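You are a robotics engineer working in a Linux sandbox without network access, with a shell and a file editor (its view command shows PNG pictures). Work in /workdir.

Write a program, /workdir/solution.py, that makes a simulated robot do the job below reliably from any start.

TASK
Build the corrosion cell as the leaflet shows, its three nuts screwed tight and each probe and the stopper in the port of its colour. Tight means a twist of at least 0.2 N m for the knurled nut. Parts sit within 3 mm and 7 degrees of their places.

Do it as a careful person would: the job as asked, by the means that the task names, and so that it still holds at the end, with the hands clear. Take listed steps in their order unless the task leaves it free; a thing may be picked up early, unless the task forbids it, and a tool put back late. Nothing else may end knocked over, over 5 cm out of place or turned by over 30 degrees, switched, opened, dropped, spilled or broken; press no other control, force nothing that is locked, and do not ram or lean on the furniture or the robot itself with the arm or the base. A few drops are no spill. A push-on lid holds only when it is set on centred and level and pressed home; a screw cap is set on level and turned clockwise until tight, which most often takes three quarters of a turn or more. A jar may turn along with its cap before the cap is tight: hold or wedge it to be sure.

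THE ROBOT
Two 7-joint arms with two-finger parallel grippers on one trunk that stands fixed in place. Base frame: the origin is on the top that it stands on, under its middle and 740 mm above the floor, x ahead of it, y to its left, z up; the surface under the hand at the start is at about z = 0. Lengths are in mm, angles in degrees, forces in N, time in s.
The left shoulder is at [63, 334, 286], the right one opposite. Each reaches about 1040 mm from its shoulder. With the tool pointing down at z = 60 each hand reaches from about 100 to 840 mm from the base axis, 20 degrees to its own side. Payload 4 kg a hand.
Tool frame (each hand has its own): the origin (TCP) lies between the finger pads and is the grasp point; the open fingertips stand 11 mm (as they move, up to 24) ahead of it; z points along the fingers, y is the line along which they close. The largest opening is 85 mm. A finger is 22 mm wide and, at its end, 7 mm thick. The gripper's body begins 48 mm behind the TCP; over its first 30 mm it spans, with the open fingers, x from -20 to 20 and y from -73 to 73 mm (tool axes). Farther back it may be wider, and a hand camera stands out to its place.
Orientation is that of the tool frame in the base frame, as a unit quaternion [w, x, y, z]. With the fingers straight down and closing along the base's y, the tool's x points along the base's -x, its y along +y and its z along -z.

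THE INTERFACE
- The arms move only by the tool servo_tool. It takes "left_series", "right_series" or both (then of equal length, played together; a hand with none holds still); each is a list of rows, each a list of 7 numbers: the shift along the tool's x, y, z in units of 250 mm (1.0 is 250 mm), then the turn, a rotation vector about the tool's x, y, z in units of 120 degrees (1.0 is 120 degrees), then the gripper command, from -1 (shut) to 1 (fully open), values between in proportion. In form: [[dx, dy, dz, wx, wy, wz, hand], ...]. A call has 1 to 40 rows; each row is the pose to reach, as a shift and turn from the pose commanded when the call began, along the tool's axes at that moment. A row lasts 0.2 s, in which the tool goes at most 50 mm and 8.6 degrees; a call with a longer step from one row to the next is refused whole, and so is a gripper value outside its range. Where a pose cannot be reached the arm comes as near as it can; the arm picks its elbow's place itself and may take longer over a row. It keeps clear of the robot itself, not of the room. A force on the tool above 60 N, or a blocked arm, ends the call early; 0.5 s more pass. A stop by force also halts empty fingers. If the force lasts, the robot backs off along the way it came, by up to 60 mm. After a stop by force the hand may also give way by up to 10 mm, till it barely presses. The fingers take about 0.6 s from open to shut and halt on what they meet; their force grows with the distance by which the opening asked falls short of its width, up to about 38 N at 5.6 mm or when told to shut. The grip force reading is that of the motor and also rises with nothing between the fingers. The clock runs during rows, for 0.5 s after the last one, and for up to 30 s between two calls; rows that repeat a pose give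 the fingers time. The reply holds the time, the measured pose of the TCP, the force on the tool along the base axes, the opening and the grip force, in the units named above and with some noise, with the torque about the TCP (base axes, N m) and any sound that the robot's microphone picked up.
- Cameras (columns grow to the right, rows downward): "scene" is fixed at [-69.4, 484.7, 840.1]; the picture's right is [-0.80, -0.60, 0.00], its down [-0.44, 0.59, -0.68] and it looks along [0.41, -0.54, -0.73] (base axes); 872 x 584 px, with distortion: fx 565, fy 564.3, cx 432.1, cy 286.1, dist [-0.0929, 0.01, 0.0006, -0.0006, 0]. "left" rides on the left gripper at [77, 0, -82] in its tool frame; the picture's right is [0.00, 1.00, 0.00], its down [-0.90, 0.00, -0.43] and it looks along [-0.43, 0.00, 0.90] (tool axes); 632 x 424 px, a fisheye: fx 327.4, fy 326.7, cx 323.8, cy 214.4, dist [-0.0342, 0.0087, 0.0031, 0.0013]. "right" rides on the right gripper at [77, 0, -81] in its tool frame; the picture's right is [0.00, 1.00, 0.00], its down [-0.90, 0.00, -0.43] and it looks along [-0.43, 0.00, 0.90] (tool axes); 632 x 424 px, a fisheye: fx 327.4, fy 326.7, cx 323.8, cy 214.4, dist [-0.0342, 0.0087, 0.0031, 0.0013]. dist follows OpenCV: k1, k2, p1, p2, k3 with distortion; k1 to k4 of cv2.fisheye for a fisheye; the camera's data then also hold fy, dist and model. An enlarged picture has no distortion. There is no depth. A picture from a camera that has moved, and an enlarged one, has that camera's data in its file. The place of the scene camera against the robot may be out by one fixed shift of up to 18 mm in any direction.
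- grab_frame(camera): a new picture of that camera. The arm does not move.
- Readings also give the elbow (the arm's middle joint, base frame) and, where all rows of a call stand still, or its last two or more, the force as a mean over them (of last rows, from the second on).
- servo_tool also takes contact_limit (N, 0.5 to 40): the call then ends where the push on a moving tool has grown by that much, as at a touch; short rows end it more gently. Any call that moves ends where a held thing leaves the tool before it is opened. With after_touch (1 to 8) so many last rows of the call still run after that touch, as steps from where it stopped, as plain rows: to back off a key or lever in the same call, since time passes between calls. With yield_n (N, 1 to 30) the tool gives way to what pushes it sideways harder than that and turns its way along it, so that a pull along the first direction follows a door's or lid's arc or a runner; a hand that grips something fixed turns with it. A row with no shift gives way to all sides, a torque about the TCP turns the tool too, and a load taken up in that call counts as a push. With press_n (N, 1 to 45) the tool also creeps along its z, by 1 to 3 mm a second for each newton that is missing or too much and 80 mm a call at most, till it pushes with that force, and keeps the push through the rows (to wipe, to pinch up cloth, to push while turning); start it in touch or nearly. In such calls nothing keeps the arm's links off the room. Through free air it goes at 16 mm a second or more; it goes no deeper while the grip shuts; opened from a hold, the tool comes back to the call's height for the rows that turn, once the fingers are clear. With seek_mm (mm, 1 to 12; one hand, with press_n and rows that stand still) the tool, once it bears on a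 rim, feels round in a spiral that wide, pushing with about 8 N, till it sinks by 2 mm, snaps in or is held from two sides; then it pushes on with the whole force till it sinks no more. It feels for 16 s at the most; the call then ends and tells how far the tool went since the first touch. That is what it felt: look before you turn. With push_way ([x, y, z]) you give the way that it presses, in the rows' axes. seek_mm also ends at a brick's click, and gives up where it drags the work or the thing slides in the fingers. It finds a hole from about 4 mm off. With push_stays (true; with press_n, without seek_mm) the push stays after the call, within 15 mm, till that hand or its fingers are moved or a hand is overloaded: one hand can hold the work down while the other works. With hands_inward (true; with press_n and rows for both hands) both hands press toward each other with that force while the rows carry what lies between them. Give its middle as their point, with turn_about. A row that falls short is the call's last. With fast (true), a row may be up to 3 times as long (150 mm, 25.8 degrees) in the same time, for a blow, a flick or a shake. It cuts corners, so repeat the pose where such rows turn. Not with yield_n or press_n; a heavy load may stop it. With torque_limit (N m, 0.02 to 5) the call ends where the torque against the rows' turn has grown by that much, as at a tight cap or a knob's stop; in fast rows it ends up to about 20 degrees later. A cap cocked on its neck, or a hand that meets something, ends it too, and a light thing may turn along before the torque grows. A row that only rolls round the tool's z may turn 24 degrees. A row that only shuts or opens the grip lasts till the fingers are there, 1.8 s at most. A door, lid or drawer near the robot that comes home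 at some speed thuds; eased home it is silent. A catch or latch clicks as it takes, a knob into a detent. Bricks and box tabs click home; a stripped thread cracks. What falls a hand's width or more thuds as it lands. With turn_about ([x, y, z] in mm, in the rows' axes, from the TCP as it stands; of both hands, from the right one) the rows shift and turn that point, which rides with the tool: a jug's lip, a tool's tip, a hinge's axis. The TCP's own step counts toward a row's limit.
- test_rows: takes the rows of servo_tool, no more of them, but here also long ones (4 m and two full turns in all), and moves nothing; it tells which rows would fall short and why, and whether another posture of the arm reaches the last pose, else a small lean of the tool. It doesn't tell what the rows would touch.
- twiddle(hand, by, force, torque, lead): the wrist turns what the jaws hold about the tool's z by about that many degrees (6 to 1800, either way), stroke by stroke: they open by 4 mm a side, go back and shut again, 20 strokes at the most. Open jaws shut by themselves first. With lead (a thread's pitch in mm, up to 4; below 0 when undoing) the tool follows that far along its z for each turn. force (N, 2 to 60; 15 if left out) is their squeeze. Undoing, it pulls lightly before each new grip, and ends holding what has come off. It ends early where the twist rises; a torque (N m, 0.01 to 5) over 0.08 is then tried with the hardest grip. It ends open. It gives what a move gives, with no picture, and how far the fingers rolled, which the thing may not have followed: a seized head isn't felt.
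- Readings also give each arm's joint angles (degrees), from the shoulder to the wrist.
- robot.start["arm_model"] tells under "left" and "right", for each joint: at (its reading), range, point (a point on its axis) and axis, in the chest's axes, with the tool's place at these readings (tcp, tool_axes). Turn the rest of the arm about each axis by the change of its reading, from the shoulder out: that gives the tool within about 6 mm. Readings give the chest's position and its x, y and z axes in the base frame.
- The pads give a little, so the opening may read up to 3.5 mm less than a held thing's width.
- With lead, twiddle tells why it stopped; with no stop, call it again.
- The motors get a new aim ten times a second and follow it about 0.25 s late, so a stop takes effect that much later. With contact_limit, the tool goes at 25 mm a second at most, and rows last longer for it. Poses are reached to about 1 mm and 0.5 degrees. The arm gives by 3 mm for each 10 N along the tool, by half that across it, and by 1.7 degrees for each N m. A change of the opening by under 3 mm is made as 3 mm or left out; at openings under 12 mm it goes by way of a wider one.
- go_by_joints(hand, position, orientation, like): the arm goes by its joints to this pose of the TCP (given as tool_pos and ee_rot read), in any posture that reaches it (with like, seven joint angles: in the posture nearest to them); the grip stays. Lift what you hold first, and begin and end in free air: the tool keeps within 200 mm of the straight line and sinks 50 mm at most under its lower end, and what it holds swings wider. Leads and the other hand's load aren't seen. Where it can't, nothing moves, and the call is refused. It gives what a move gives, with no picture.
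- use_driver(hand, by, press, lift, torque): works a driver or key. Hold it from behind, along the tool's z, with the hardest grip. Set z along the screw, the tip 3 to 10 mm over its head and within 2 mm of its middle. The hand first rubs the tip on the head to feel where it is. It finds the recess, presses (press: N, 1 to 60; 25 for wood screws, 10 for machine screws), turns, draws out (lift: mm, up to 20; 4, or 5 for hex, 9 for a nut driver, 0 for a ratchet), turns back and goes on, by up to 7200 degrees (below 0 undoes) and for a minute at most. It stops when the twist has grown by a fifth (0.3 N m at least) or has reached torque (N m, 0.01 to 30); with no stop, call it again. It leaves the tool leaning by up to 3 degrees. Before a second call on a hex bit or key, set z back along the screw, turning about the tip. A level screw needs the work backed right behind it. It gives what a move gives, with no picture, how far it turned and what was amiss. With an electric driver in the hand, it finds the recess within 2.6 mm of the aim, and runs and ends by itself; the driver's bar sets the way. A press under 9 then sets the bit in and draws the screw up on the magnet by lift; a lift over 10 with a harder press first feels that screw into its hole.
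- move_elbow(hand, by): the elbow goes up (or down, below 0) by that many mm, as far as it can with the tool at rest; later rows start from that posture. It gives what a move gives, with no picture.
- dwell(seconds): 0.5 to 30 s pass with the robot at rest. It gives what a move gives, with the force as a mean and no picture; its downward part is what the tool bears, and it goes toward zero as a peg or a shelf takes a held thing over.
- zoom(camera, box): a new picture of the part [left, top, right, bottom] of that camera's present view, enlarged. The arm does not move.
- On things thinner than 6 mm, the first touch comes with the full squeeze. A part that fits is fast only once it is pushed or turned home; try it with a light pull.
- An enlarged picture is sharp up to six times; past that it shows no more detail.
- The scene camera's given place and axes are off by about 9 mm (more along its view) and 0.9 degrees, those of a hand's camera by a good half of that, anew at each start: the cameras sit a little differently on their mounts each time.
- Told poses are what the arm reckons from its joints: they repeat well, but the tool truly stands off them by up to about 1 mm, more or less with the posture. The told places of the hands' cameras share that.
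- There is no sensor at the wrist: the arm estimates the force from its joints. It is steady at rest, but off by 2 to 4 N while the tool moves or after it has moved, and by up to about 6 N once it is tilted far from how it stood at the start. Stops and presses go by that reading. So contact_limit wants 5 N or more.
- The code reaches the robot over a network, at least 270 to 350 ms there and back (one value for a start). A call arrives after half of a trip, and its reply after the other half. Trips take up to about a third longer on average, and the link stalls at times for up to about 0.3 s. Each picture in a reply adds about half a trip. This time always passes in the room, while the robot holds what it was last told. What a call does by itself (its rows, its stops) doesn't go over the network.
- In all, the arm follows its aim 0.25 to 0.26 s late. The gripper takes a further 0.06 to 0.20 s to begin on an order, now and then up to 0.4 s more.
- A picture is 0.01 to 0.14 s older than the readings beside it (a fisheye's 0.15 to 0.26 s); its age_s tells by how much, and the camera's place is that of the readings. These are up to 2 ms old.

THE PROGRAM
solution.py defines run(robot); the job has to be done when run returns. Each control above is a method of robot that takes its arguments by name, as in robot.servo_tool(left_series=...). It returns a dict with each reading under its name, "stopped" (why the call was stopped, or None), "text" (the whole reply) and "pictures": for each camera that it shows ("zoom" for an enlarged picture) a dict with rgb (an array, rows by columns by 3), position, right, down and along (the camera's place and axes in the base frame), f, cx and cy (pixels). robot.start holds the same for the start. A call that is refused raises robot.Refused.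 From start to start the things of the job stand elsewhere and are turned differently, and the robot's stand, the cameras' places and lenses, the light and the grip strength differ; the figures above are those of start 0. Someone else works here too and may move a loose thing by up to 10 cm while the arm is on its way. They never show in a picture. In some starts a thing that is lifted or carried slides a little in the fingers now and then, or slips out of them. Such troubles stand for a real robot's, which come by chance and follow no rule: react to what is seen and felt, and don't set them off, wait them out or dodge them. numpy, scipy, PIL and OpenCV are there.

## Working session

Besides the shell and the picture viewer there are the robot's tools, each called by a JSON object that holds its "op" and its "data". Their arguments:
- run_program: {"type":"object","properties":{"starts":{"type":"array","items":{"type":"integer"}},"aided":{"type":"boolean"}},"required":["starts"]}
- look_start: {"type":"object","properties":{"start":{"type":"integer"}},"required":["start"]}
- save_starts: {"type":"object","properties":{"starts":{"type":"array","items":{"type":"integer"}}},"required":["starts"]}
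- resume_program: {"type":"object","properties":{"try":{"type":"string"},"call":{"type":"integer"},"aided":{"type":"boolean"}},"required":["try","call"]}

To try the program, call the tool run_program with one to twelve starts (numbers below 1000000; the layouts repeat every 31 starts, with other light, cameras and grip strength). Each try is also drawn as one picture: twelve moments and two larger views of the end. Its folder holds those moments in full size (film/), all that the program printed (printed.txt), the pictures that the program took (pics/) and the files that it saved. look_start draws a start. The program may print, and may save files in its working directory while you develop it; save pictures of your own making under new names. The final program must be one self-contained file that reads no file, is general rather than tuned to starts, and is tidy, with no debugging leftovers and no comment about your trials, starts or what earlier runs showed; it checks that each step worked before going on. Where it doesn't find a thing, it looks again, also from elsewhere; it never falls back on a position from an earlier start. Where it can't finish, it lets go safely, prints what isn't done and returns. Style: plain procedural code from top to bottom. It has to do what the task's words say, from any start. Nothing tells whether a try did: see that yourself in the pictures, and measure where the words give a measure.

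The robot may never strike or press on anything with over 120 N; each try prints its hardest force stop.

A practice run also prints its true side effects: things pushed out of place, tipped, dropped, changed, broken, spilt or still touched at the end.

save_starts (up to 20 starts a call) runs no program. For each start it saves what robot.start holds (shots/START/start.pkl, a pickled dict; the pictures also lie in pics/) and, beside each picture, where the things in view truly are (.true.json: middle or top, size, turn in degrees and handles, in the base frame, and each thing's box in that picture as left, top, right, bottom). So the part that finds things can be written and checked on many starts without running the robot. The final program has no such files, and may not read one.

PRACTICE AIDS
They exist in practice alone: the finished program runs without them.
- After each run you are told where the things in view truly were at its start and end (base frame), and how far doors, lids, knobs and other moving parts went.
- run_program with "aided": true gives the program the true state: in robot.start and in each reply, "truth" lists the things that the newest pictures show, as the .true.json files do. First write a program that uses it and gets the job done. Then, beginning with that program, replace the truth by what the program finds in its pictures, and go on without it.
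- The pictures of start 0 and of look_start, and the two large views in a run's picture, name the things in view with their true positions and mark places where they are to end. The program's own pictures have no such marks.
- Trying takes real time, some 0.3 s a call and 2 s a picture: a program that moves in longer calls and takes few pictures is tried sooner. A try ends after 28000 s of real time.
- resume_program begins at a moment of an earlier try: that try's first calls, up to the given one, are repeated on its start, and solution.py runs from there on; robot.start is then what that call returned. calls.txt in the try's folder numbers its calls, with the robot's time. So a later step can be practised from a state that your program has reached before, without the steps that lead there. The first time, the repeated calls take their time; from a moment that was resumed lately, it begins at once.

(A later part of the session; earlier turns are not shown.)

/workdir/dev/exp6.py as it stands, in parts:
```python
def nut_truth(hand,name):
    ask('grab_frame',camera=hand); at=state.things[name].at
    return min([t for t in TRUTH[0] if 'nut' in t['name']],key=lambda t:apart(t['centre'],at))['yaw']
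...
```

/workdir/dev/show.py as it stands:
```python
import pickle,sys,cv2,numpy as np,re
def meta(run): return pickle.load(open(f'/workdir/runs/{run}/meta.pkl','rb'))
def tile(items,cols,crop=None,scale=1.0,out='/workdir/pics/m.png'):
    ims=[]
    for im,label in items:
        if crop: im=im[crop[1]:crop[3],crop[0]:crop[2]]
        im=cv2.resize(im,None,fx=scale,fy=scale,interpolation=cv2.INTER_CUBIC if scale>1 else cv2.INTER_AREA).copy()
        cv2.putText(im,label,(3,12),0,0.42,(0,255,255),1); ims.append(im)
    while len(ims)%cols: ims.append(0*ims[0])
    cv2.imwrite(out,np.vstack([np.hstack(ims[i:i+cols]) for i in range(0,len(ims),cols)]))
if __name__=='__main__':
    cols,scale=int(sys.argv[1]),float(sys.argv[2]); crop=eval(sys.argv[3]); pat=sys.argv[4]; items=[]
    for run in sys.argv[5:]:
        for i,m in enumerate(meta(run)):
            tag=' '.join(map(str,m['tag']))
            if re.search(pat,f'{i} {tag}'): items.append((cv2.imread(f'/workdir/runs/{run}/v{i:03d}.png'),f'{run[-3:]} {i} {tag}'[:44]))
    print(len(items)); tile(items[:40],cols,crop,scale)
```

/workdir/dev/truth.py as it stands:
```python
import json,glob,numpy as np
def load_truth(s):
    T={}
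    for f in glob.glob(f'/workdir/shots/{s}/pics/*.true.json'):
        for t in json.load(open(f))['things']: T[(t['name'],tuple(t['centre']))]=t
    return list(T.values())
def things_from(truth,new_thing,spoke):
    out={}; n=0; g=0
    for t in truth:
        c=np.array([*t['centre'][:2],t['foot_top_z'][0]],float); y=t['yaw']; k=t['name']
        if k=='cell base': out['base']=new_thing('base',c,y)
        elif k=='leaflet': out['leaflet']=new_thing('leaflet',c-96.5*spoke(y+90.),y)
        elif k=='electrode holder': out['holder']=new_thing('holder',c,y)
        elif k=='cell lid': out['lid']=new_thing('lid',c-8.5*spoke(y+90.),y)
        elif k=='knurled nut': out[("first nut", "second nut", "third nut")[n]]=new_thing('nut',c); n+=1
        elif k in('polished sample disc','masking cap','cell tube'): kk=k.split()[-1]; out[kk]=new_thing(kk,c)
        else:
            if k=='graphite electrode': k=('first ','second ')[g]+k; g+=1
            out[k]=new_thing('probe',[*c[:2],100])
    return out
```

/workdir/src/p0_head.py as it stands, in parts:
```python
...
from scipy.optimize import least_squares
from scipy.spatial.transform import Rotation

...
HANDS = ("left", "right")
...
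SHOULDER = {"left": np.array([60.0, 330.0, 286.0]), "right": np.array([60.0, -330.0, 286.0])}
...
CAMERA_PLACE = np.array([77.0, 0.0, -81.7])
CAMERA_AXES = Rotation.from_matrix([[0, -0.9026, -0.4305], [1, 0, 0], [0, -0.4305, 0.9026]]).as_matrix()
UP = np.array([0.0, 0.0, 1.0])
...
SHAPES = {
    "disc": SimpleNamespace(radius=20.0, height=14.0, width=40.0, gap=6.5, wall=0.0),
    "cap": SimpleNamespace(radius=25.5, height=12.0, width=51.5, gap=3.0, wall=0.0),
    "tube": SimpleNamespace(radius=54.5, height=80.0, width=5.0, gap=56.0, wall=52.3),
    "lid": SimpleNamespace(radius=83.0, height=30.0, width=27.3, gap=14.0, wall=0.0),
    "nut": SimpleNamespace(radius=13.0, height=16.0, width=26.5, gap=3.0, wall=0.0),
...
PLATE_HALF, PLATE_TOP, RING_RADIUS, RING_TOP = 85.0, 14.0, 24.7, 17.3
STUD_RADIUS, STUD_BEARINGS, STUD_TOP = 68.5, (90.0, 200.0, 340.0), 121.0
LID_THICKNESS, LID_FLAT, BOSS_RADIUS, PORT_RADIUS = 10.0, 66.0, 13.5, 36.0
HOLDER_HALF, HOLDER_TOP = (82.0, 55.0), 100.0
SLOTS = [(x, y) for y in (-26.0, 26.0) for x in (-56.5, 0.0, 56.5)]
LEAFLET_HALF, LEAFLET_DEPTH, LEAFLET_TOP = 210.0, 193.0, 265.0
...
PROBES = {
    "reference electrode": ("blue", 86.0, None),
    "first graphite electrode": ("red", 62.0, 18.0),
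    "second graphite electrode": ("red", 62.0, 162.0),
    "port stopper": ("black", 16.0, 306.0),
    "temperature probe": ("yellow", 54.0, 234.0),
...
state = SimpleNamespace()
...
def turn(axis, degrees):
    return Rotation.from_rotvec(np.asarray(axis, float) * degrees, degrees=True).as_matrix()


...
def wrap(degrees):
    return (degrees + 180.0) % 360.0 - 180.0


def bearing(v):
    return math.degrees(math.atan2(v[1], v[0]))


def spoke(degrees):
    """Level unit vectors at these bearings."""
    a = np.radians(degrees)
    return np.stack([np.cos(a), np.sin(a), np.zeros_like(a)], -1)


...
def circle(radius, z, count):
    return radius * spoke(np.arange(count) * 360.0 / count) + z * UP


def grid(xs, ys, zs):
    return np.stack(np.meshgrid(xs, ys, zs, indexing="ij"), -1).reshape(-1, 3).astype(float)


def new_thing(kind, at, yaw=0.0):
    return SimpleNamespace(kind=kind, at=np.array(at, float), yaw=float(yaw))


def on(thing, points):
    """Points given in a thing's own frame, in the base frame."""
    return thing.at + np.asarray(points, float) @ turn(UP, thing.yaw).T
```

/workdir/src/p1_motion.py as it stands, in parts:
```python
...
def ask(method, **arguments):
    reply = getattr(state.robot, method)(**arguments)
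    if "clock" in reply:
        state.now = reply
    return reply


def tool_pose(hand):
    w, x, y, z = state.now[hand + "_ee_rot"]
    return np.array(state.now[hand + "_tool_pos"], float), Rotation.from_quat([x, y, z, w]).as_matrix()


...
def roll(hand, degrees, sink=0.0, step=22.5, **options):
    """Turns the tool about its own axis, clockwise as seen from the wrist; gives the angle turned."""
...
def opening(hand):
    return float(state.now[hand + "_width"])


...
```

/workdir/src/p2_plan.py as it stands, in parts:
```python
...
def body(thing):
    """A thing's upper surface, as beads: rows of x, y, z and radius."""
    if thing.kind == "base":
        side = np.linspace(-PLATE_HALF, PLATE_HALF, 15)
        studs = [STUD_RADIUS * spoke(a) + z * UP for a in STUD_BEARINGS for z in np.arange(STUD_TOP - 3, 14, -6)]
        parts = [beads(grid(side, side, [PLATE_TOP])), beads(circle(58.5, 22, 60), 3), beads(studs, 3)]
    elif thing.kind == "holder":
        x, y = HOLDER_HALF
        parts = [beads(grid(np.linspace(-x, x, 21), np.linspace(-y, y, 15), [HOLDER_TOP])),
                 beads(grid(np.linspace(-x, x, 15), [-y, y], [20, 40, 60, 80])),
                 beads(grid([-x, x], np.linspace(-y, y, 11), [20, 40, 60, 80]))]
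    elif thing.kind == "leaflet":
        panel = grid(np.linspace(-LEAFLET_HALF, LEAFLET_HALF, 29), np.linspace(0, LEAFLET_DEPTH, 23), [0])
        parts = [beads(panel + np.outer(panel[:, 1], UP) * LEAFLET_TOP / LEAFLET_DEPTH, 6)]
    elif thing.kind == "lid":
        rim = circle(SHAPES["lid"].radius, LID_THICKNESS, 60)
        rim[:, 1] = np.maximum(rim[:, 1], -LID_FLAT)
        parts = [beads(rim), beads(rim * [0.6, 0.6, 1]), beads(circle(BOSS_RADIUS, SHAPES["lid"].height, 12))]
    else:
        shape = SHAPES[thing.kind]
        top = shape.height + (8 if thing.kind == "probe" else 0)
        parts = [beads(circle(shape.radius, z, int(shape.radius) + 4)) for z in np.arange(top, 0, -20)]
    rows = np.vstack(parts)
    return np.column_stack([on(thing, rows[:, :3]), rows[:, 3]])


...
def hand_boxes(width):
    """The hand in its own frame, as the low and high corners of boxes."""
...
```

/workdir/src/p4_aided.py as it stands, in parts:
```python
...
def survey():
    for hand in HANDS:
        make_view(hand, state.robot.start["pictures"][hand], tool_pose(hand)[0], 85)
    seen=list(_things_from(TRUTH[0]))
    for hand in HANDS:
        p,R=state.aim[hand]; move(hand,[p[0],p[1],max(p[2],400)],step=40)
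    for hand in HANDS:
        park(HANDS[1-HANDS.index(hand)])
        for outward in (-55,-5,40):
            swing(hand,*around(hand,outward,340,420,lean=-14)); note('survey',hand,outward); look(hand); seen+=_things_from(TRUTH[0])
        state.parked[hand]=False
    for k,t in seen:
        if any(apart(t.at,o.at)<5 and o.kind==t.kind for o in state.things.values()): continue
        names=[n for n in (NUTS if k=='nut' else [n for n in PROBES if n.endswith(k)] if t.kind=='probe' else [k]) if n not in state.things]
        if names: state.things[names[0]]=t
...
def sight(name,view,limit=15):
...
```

View /workdir/pics/m.png

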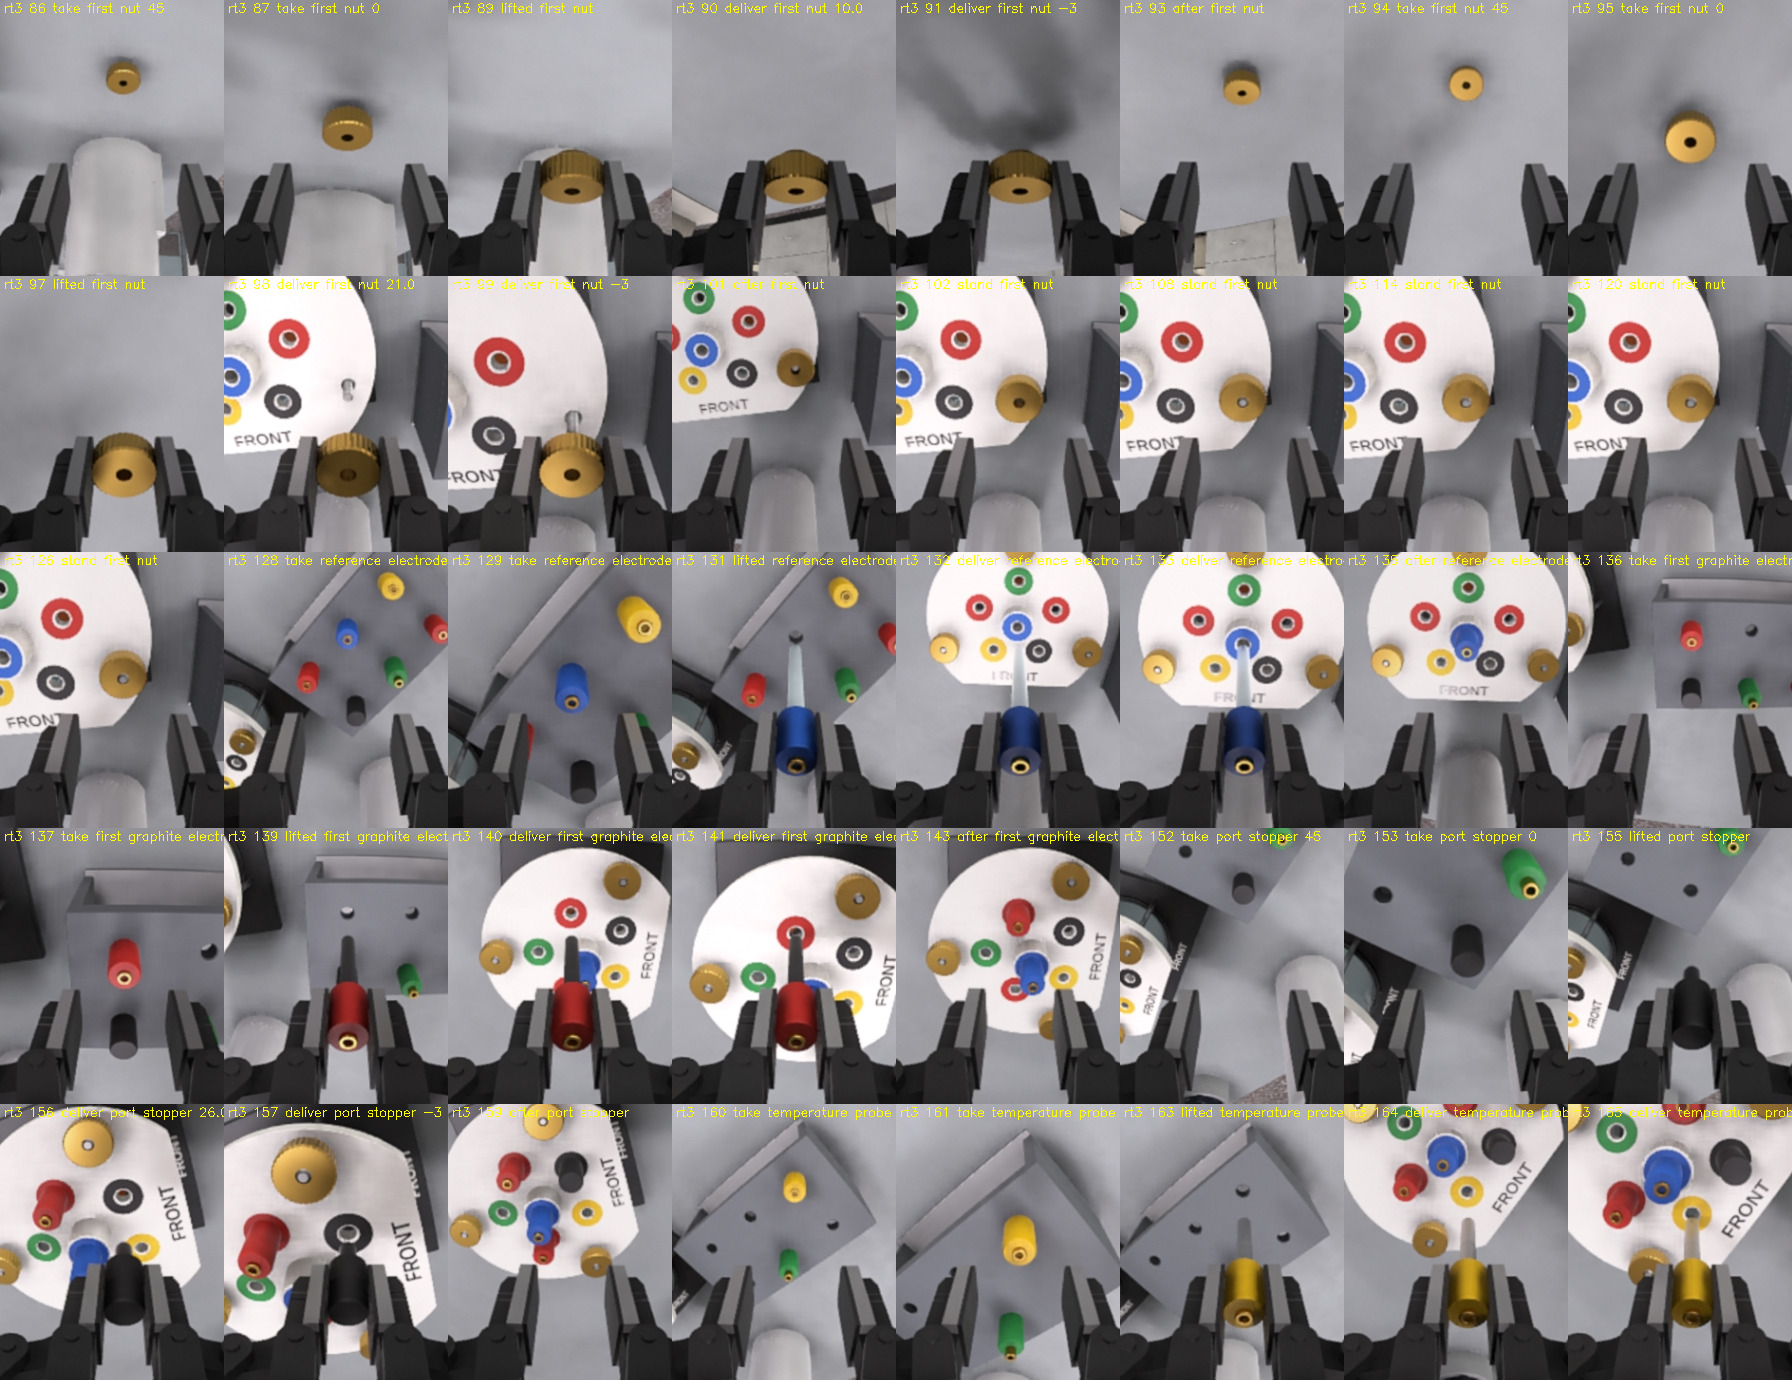

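```bash
cd /workdir
python3 - <<'E'
s=open('src/p0_head.py').read()
s=s.replace('''    return SimpleNamespace(kind=kind, at=np.array(at, float), yaw=float(yaw))
''','''    return SimpleNamespace(kind=kind, at=np.array(at, float), axes=turn(UP, yaw))


def copy_of(thing):
    return SimpleNamespace(**vars(thing))


def yaw_of(thing):
    return bearing(thing.axes[:, 0])


def tilt_of(thing):
    return math.degrees(math.acos(np.clip(thing.axes[2, 2], -1, 1)))
''')
s=s.replace("@ turn(UP, thing.yaw).T","@ thing.axes.T")
s=s.replace("from scipy.spatial.transform","from scipy.spatial import ConvexHull\nfrom scipy.spatial.transform")
open('src/p0_head.py','w').write(s)
E
cat > src/p3_camera.py <<'E'
# ---------------------------------------------------------------- the hand cameras

def mount(view, correction):
    """Sets a view's camera pose from the tool's pose and a correction of the mount (a shift and a turn)."""
    view.eye = view.p + view.R @ (CAMERA_PLACE + correction[:3])
    view.axes = view.R @ turn(correction[3:6], 1) @ CAMERA_AXES


def make_view(hand, picture, p, width):
    axes = Rotation.from_matrix(np.array([picture["right"], picture["down"], picture["along"]]).T).as_matrix()
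    view = SimpleNamespace(hand=hand, picture=picture, p=np.array(p, float), R=axes @ CAMERA_AXES.T, width=width)
    view.rgb = cv2.GaussianBlur(picture["rgb"].astype(np.float32), (0, 0), 0.7)
    mount(view, state.mounts[hand])
    return view


def look(hand):
    ask("dwell", seconds=0.5)
    picture = ask("grab_frame", camera=hand)["pictures"][hand]
    return make_view(hand, picture, tool_pose(hand)[0], opening(hand))


def project(view, points):
    """Pixels of points in the base frame, by the fisheye model."""
    picture, v = view.picture, (points - view.eye) @ view.axes
    r = np.maximum(np.hypot(v[..., 0], v[..., 1]), 1e-9)
    angle = np.arctan2(r, v[..., 2])
    scale = angle * np.polyval([*picture["dist"][::-1], 1.0], angle ** 2) / r
    return v[..., :2] * scale[..., None] * [picture["f"], picture["fy"]] + [picture["cx"] - 0.5, picture["cy"] - 0.5]


def sample(image, pixels):
    """Values of an image at a two-dimensional array of pixels."""
    return cv2.remap(image, pixels.astype(np.float32), None, cv2.INTER_LINEAR, borderMode=cv2.BORDER_REPLICATE)


def in_frame(view, pixels):
    rows, columns = view.rgb.shape[:2]
    middle = np.array([columns, rows]) / 2
    return (np.abs(pixels - middle) < middle - 4).all(-1) & (np.linalg.norm(pixels - middle, axis=-1) < 1.03 * view.picture["f"])


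def solids(thing):
    """The opaque convex pieces of a thing, each as its corners."""
    if thing.kind == "base":
        pieces = [grid([-PLATE_HALF, PLATE_HALF], [-PLATE_HALF, PLATE_HALF], [0, PLATE_TOP])]
        pieces += [STUD_RADIUS * spoke(a) + drum(3.5, PLATE_TOP, STUD_TOP, 6) for a in STUD_BEARINGS]
    elif thing.kind == "holder":
        pieces = [grid(*np.outer(HOLDER_HALF, [-1, 1]), [0, HOLDER_TOP])]
    elif thing.kind == "leaflet":
        ends = [-LEAFLET_HALF, LEAFLET_HALF]
        pieces = [np.vstack([grid(ends, [0], [0]), grid(ends, [LEAFLET_DEPTH], [0, LEAFLET_TOP])])]
    elif thing.kind == "lid":
        pieces = [np.vstack([lid_rim(z, 24) for z in (0, LID_THICKNESS)]), drum(BOSS_RADIUS, LID_THICKNESS, SHAPES["lid"].height, 12)]
    else:
        pieces = [] if thing.kind == "tube" else [drum(SHAPES[thing.kind].radius + 0.5, 0, SHAPES[thing.kind].height, 12)]
    return [on(thing, piece) for piece in pieces]


def hand_solids(view):
    margin = 1.5 if state.calibrated[view.hand] else 9.0
    return [view.p + grid(*zip(low - margin, high + margin)) @ view.R.T for low, high in hand_boxes(view.width)[:4]]


def robot_solids():
    pieces = [drum(48, 0, 60, 10), grid([-118, 74], [-30, 30], [85, 110]),
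              np.vstack([circle(19, 105, 8), circle(19, 800, 8) - [180, 0, 0]])]
    return pieces + [drum(50, 0, 335, 10) + shoulder * [1, 1, 0] for shoulder in SHOULDER.values()]


def hidden(points, eye, pieces):
    """Which points lie behind one of these convex pieces, seen from the eye."""
    result = np.zeros(len(points), bool)
    rays = eye - points
    lengths = np.linalg.norm(rays, axis=1)
    for corners in pieces:
        middle = corners.mean(0)
        off_ray = np.linalg.norm(np.cross(eye - middle, rays), axis=1) / lengths
        near = np.flatnonzero(~result & (off_ray < np.linalg.norm(corners - middle, axis=1).max()))
        if len(near):
            planes = np.unique(ConvexHull(corners).equations.round(6), axis=0)
            rate = rays[near] @ planes[:, :3].T + 1e-12
            crossing = -(points[near] @ planes[:, :3].T + planes[:, 3]) / rate
            enters = np.maximum(np.where(rate < 0, crossing, -np.inf).max(1), 1.5 / lengths[near])
            result[near] = enters < np.minimum(np.where(rate > 0, crossing, np.inf).min(1), 1.0)
    return result


def visible(view, points, without=(), things=True):
    pieces = hand_solids(view) + robot_solids()
    if things:
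        pieces += [piece for name, thing in state.things.items() if name not in without for piece in solids(thing)]
    return in_frame(view, project(view, points)) & ~hidden(points, view.eye, pieces)


# ---------------------------------------------------------------- fitting a thing's edges to a picture

def ring_edge(radius, z, middle=(0.0, 0.0, 0.0)):
    """Edges are rows of a point and the edge's direction there."""
    count = int(np.clip(3 * radius, 16, 90))
    angles = np.arange(count) * 360.0 / count
    return np.hstack([radius * spoke(angles) + z * UP + middle, spoke(angles + 90)])


def line_edge(a, b, count):
    a, b = np.asarray(a, float), np.asarray(b, float)
    return np.hstack([a + np.outer((np.arange(count) + 0.5) / count, b - a), np.tile((b - a) / np.linalg.norm(b - a), (count, 1))])


def loop_edge(corners, count):
    return np.vstack([line_edge(a, b, count) for a, b in zip(corners, np.roll(corners, -1, axis=0))])


def facing(edge, eye):
    """The part of an anticlockwise level outline whose wall is turned to the eye."""
    return edge[(np.cross(edge[:, 3:], UP) * (eye - edge[:, :3])).sum(1) > 0]


def flank_edges(radius, low, high, eye):
    """The two lines along which an upright cylinder curves out of sight."""
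    distance = math.hypot(eye[0], eye[1])
    if distance < 1.3 * radius:
        return []
    feet = radius * spoke(bearing(eye) + np.array([-1, 1]) * math.degrees(math.acos(radius / distance)))
    return [line_edge(foot + low * UP, foot + high * UP, int(np.clip((high - low) / 3, 3, 14))) for foot in feet]


def outline(thing, eye):
    """The edges that a thing shows to an eye, both in the thing's own frame."""
    square = np.array([[-1, -1, 0], [1, -1, 0], [1, 1, 0], [-1, 1, 0]], float)
    if thing.kind == "base":
        rim = loop_edge(square * PLATE_HALF, 30)
        edges = [rim + [0, 0, PLATE_TOP, 0, 0, 0], facing(rim, eye), ring_edge(RING_RADIUS, RING_TOP)]
    elif thing.kind == "holder":
        edges = [loop_edge(square * [*HOLDER_HALF, 0] + HOLDER_TOP * UP, 25)]
    elif thing.kind == "leaflet":
        edges = [loop_edge(np.array([[-LEAFLET_HALF, 0, 0], [LEAFLET_HALF, 0, 0], [LEAFLET_HALF, LEAFLET_DEPTH, LEAFLET_TOP],
                                     [-LEAFLET_HALF, LEAFLET_DEPTH, LEAFLET_TOP]]), 40)]
    elif thing.kind == "lid":
        radius = SHAPES["lid"].radius
        half = math.sqrt(radius ** 2 - LID_FLAT ** 2)
        rim = ring_edge(radius, LID_THICKNESS)
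        rim = np.vstack([rim[rim[:, 1] > -LID_FLAT], line_edge([-half, -LID_FLAT, LID_THICKNESS], [half, -LID_FLAT, LID_THICKNESS], 18)])
        edges = [rim, ring_edge(PAINT_RADIUS, SHAPES["lid"].height)]
        edges += [ring_edge(PAINT_RADIUS, LID_THICKNESS, PORT_RADIUS * spoke(port)) for _, _, port in PROBES.values() if port]
        edges += [ring_edge(STUD_HOLE, LID_THICKNESS, STUD_RADIUS * spoke(stud)) for stud in STUD_BEARINGS]
    elif thing.kind == "tube":
        outer, height = SHAPES["tube"].radius, SHAPES["tube"].height
        edges = [ring_edge(radius, z) for radius in (outer, TUBE_BORE) for z in (0, height)] + flank_edges(outer, 0, height, eye)
    else:
        radius, height = SHAPES[thing.kind].radius, SHAPES[thing.kind].height
        edges = [ring_edge(radius, height), facing(ring_edge(radius, 0), eye)] + flank_edges(radius, 0, height, eye)
        edges += [ring_edge(BORES[thing.kind], height)] if thing.kind in BORES else []
    return np.vstack(edges)


def edge_profiles(view, points, directions, reach):
    """Across each edge point, the picture's change of colour per pixel, in half-pixel steps out to reach."""
    pixels = project(view, points)
    along = project(view, points + 0.5 * directions) - pixels
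    along /= np.maximum(np.linalg.norm(along, axis=1, keepdims=True), 1e-9)
    across = along[:, ::-1] * [1, -1]
    steps = np.arange(-2 * reach - 1, 2 * reach + 2) / 2
    places = pixels[:, None] + steps[:, None] * across[:, None]
    colours = sum(sample(view.rgb, places + k * along[:, None]) for k in (-1.5, 0, 1.5)) / 3
    change = np.linalg.norm(colours[:, 2:] - colours[:, :-2], axis=2)
    return pixels, across, ndimage.gaussian_filter1d(change, 1.0, axis=1)


def sureness(change):
    return change ** 2 / (change ** 2 + 5.0 ** 2)


def find_edges(view, points, directions):
    """The picture's edge next to each edge point: its pixel, its normal and how sure it is."""
    pixels, across, change = edge_profiles(view, points, directions, 3)
    before, here, after = change[:, :-2], change[:, 1:-1], change[:, 2:]
    steps = np.arange(-5, 6) / 2
    merit = np.where((here > before) & (here >= after), here / (1 + (steps / 1.5) ** 2), 0)
    best = np.arange(len(points)), merit.argmax(1)
    bend = np.minimum(before[best] - 2 * here[best] + after[best], -1e-6)
    offset = steps[best[1]] + np.clip(0.25 * (before[best] - after[best]) / bend, -0.25, 0.25)
    return pixels + offset[:, None] * across, across, sureness(here[best]) * (merit[best] > 0)


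def nudged(thing, freedoms, amounts, pivot):
    """A copy of a thing, shifted and turned about the pivot by these amounts of its freedoms."""
    twist = amounts @ np.array([freedom.way for freedom in freedoms])
    R, result = turn(twist[3:], 1), copy_of(thing)
    result.at, result.axes = pivot + R @ (thing.at - pivot) + twist[:3], R @ thing.axes
    return result


def shift(way, search, spread=50.0):
    """A freedom of a fit: how far to search along it, and how far the thing is expected to stray."""
    return SimpleNamespace(way=np.r_[way, 0, 0, 0], search=search, spread=spread)


def swivel(axis, search, spread=50.0):
    return SimpleNamespace(way=np.r_[0, 0, 0, axis], search=search, spread=spread)


def seen_edges(thing, view, without):
    """The edges of a thing that a view can show, in the thing's frame, and their share of all its edges."""
    edges = outline(thing, thing.axes.T @ (view.eye - thing.at))
    points = on(thing, edges[:, :3])
    shown = visible(view, points, without)
    if thing.kind in ("base", "lid"):
        shown &= ~hidden(points, view.eye, solids(thing)[1:])
    return edges[shown], shown.mean()


def fit_edges(thing, views, freedoms, without=(), pivot=None):
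    """Moves a copy of a thing along its freedoms until its edges lie on those in the pictures.

    The copy's support is the share of its visible edges that the pictures bear out.
    """
    pivot = thing.at if pivot is None else pivot
    seen = [(view, *seen_edges(thing, view, without)) for view in views]
    seen = [(view, edges) for view, edges, share in seen if share > 0.25]
    amounts, unit = np.zeros(len(freedoms)), np.eye(len(freedoms))
    if not seen:
        return SimpleNamespace(**{**vars(thing), "support": 0.0})

    def pixels_at(trial):
        moved = nudged(thing, freedoms, trial, pivot)
        return np.vstack([project(view, on(moved, edges[:, :3])) for view, edges in seen])

    def slopes_at(trial, across):
        return np.stack([((pixels_at(trial + 0.1 * e) - pixels_at(trial)) * across).sum(1) * 10 for e in unit], 1)

    def gather(function, trial, *extra):
        moved = nudged(thing, freedoms, trial, pivot)
        found = [function(view, on(moved, edges[:, :3]), edges[:, 3:] @ moved.axes.T, *extra) for view, edges in seen]
        return [np.concatenate(column) for column in zip(*found)]

    search, spread = np.array([[freedom.search, freedom.spread] for freedom in freedoms]).T
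    slopes = slopes_at(amounts, gather(edge_profiles, amounts, 1)[1])
    reach = int(min((np.abs(slopes) @ search).max(), 60)) + 2
    change = gather(edge_profiles, amounts, reach)[2]
    merit = np.sqrt(np.maximum(change - ndimage.uniform_filter1d(change, 21, axis=1), 0).clip(0, 25))
    counts = np.clip(np.ceil(search * np.abs(slopes).max(0)), 0, 12).astype(int)
    merit = ndimage.gaussian_filter1d(merit, max(0.5, (search * np.abs(slopes).max(0) / np.maximum(counts, 1)).max()), axis=1)
    trials = np.stack(np.meshgrid(*[np.arange(-n, n + 1) * s / max(n, 1) for s, n in zip(search, counts)]), -1).reshape(-1, len(freedoms))
    columns = np.rint(2 * (trials @ slopes.T + reach)).astype(int).clip(0, 4 * reach)
    scores = merit[np.arange(len(merit)), columns].mean(1)
    amounts = trials[np.argmax(scores * np.exp(-0.02 * ((trials / spread) ** 2).sum(1)))]
    for _ in range(4):
        found, across, sure = gather(find_edges, amounts)
        for _ in range(2):
            miss, slopes = ((found - pixels_at(amounts)) * across).sum(1), slopes_at(amounts, across)
            weights = sure / (1 + (miss / 0.6) ** 2) * 40 / len(miss)
            normal = slopes.T @ (weights[:, None] * slopes) + np.diag(spread ** -2)
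            amounts = amounts + np.linalg.solve(normal, slopes.T @ (weights * miss) - amounts / spread ** 2)
    result = nudged(thing, freedoms, amounts, pivot)
    result.support = float((sure * (np.abs(miss) < 1.0)).mean())
    return result


def sliding(thing, search, search_turn=4.0):
    """The freedoms of a thing that stands level."""
    keyed = thing.kind in ("base", "lid", "holder", "leaflet")
    return [shift([1, 0, 0], search), shift([0, 1, 0], search)] + [swivel(UP, search_turn)] * keyed


def fit_mount(hand, views):
    """Finds how the camera truly sits on a hand, from its views of the base."""
    base = state.things["base"]
    freedoms, spread = sliding(base, 0), np.array([6, 6, 6, 0.6, 0.6, 0.6])
    fits = [fit_edges(fit_edges(base, [view], sliding(base, 20) + [shift(UP, 0, 8)], ["base"]), [view],
                      sliding(base, 3, 1) + [shift(UP, 6, 8)], ["base"]) for view in views]
    pairs = [(view, fit) for view, fit in zip(views, fits) if fit.support > 0.4]
    if len(pairs) < 4:
        return False
    x = np.r_[state.mounts[hand], 0, 0, 0]
    for _ in range(3):
        matches = []
        for view, fit in pairs:
            edges = seen_edges(fit, view, ["base"])[0]
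            matches.append((view, edges[:, :3], *find_edges(view, on(fit, edges[:, :3]), edges[:, 3:] @ fit.axes.T)))

        def misses(trial):
            moved, rows = nudged(base, freedoms, trial[6:], base.at), [trial[:6] / spread]
            for view, points, found, across, sure in matches:
                mount(view, trial[:6])
                rows.append(sure * ((found - project(view, on(moved, points))) * across).sum(1))
            return np.concatenate(rows)

        x = least_squares(misses, least_squares(misses, x, loss="soft_l1").x, loss="cauchy", f_scale=0.6).x
        miss = np.median(np.abs(misses(x)))
        pairs = [(view, nudged(base, freedoms, x[6:], base.at)) for view, _ in pairs]
    if miss > 0.6:
        return False
    state.mounts[hand], state.calibrated[hand], state.things["base"] = x[:6], True, pairs[0][1]
    return miss


E
python3 - <<'E'
s=open('/workdir/src/p0_head.py').read()
s=s.replace('''HOLDER_HALF, HOLDER_TOP''','''PAINT_RADIUS, STUD_HOLE, TUBE_BORE = 12.4, 4.0, 50.0
BORES = {"cap": 11.5, "nut": 3.0}
HOLDER_HALF, HOLDER_TOP''',1)
s=s.replace('''def grid(xs''','''def drum(radius, low, high, count):
    return np.vstack([circle(radius, low, count), circle(radius, high, count)])


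def lid_rim(z, count):
    return np.maximum(circle(SHAPES["lid"].radius, z, count), [-math.inf, -LID_FLAT, -math.inf])


def grid(xs''',1)
open('/workdir/src/p0_head.py','w').write(s)
s=open('/workdir/src/p2_plan.py').read()
s=s.replace('''        rim = circle(SHAPES["lid"].radius, LID_THICKNESS, 60)
        rim[:, 1] = np.maximum(rim[:, 1], -LID_FLAT)
''','''        rim = lid_rim(LID_THICKNESS, 60)
''')
open('/workdir/src/p2_plan.py','w').write(s)
E
cat > dev/off.py <<'E'
import sys,time,pickle,os,re
sys.path.insert(0,'/workdir/dev')
for f in ('p0_head.py','p1_motion.py','p2_plan.py','p3_camera.py','p4_find.py'):
    if os.path.exists('/workdir/src/'+f): exec(compile(open('/workdir/src/'+f).read(),f,'exec'))
from truth import *
from show import tile
np.set_printoptions(precision=2,suppress=True,linewidth=200)
RUNS=['011_start%d'%s for s in (1,2,3,6,7,10,11,12,14,18)]
def note(*a): pass
def load(run,cal=True):
    state.M=pickle.load(open(f'/workdir/runs/{run}/meta.pkl','rb')); state.run=run
    state.mounts={h:np.zeros(6) for h in HANDS}; state.calibrated=dict.fromkeys(HANDS,False); state.things={}; state.table={}
    f=f'/workdir/runs/{run}/mounts.pkl'
    if cal and os.path.exists(f): state.mounts=pickle.load(open(f,'rb')); state.calibrated=dict.fromkeys(HANDS,True)
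    elif cal and np.any(state.M[-1]['mount']):
        for m in state.M: state.mounts[m['hand']]=m['mount']
        state.calibrated=dict.fromkeys(HANDS,True)
    return state.M
def view(i):
    m=state.M[i]; pic=dict(m['picture']); pic['rgb']=cv2.imread(f'/workdir/runs/{state.run}/v{i:03d}.png')[...,::-1].copy()
    return make_view(m['hand'],pic,m['p'],m['width'])
def things_at(i):
    out={}
    for n,v in state.M[i]['things'].items():
        out[n]=new_thing(v[0],v[1],0 if np.ndim(v[2]) else v[2])
        if np.ndim(v[2]): out[n].axes=v[2]
        if v[0]=='probe': out[n].colour,out[n].rod=PROBES[n][:2]
    return out
def tags(pat): return [i for i,m in enumerate(state.M) if re.search(pat,' '.join(map(str,m['tag'])))]
def draw(v,thing,without=(),scale=2,pad=25,size=None):
    e=seen_edges(thing,v,without)[0]; al=outline(thing,thing.axes.T@(v.eye-thing.at)); uv=project(v,on(thing,e[:,:3])); a=project(v,on(thing,al[:,:3]))
    c=(a.min(0)+a.max(0))/2; half=(a.max(0)-a.min(0)).max()/2*1.15+6; size=size or 300; k=size/2/half
    A=np.array([[k,0,size/2-k*c[0]],[0,k,size/2-k*c[1]]]); im=cv2.warpAffine(v.picture['rgb'][...,::-1].copy(),A,(size,size),flags=cv2.INTER_CUBIC)
    for q in uv@A[:,:2].T+A[:,2]: cv2.circle(im,tuple(np.rint(q*16).astype(int)),12,(255,0,255),-1,cv2.LINE_AA,4)
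    return im
E
cat > dev/t_cal.py <<'E'
exec(open('/workdir/dev/off.py').read())
for run in sys.argv[1:] or RUNS:
    M=load(run,False); t0=time.time(); out=[]
    for h in HANDS:
        idx=tags('^cal '+h); T=things_at(idx[0])['base']; state.things={'base':copy_of(T)}; state.things['base'].at=T.at+[6,-7,0]
        vs=[view(i) for i in idx]; ok=fit_mount(h,vs); b=state.things['base']
        f=np.array([[*(x.at-b.at)[:2],yaw_of(x)-yaw_of(b),x.support] for x in [fit_edges(b,[v],sliding(b,2,1),['base']) for v in vs]])
        print(run[-3:],h[0],len(vs),'%.2f'%ok,state.mounts[h],(b.at-T.at)[:2],'%.2f'%wrap(yaw_of(b)-yaw_of(T)),'sd',f[:,:3].std(0),'sup %.2f'%f[:,3].min())
    pickle.dump(state.mounts,open(f'/workdir/runs/{run}/mounts.pkl','wb'))
print(time.time()-t0)
E
python3 dev/t_cal.py
```

```text
rt1 l 8 0.27 [  5.67   4.08 -12.03  -0.01  -0.25  -0.05] [-1.45  0.48] 0.24 sd [0.19 0.27 0.03] sup 0.93
rt1 r 6 0.24 [ 0.21  0.47  5.42 -0.12 -0.07 -0.39] [0.54 0.5 ] 0.44 sd [0.14 0.12 0.01] sup 0.98
rt2 l 8 0.29 [ 2.55 -3.14  0.09  0.18 -0.    0.18] [0.43 0.4 ] -0.02 sd [0.14 0.13 0.05] sup 0.83
rt2 r 8 0.19 [-5.76 -1.77  7.87 -0.27  0.32 -0.05] [-0.2   0.12] -0.13 sd [0.07 0.13 0.03] sup 0.94
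rt3 l 6 0.18 [  7.64   1.45 -10.2   -0.04  -0.1   -0.21] [-0.53  0.11] 0.33 sd [0.04 0.03 0.03] sup 0.97
rt3 r 8 0.21 [ 3.52 -1.21 -2.18  0.69 -0.27  0.04] [0.35 0.6 ] 0.40 sd [0.16 0.07 0.03] sup 0.98
rt6 l 8 0.20 [ 1.74 -5.81  5.81 -0.16  0.04 -0.17] [0.53 0.38] 0.11 sd [0.08 0.1  0.04] sup 0.97
rt6 r 8 0.22 [-7.55 -0.62  0.38 -0.08 -0.21 -0.23] [0.36 0.46] 0.16 sd [0.07 0.12 0.03] sup 0.92
rt7 l 8 0.23 [-4.54  1.96  4.8   0.1   0.08 -0.02] [-1.58  0.86] -0.13 sd [0.24 0.18 0.04] sup 0.97
rt7 r 6 0.21 [ 3.47 -2.23  3.16  0.24 -0.37  0.43] [-0.84  0.63] -0.01 sd [0.06 0.1  0.03] sup 0.96
t10 l 8 0.20 [ 0.59  0.95 -9.85  0.07 -0.65 -0.54] [0.26 0.51] 0.04 sd [0.13 0.13 0.04] sup 0.87
t10 r 8 0.27 [ 4.52 -0.18 -2.37  0.37  0.38 -0.67] [-0.18  0.62] 0.13 sd [0.11 0.13 0.03] sup 0.90
t11 l 6 0.24 [ 4.05 -2.13  0.07 -0.66  0.71 -0.08] [ 0.62 -0.01] 0.01 sd [0.07 0.08 0.02] sup 0.85
t11 r 6 0.18 [ 3.77  5.11 -9.62 -0.05 -0.26  0.13] [-0.18  0.7 ] -0.17 sd [0.06 0.06 0.03] sup 0.98
t12 l 8 0.19 [-5.06  4.56 10.19 -0.43 -0.22 -0.14] [ 0.1  -0.41] -0.00 sd [0.12 0.1  0.03] sup 0.85
t12 r 8 0.21 [-0.33 -4.71  2.85  0.18 -0.46  0.08] [ 0.18 -0.33] -0.09 sd [0.08 0.11 0.05] sup 0.94
t14 l 8 0.21 [-4.   -0.63 -1.66 -0.15  0.13 -0.02] [-0.33 -0.16] -0.21 sd [0.11 0.1  0.05] sup 0.94
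t14 r 8 0.20 [-1.85  1.31  5.65 -0.34  0.34 -0.22] [-0.06 -0.65] -0.28 sd [0.08 0.31 0.05] sup 0.85
t18 l 6 0.26 [ 4.53  1.35 -6.87 -0.05 -0.07 -0.29] [-0.15 -0.51] 0.12 sd [0.05 0.09 0.02] sup 0.94
t18 r 8 0.22 [ 2.43  4.68 -6.34 -0.19  0.11 -0.24] [-0.04 -1.2 ] -0.07 sd [0.12 0.26 0.02] sup 0.98
1.325011968612671
```

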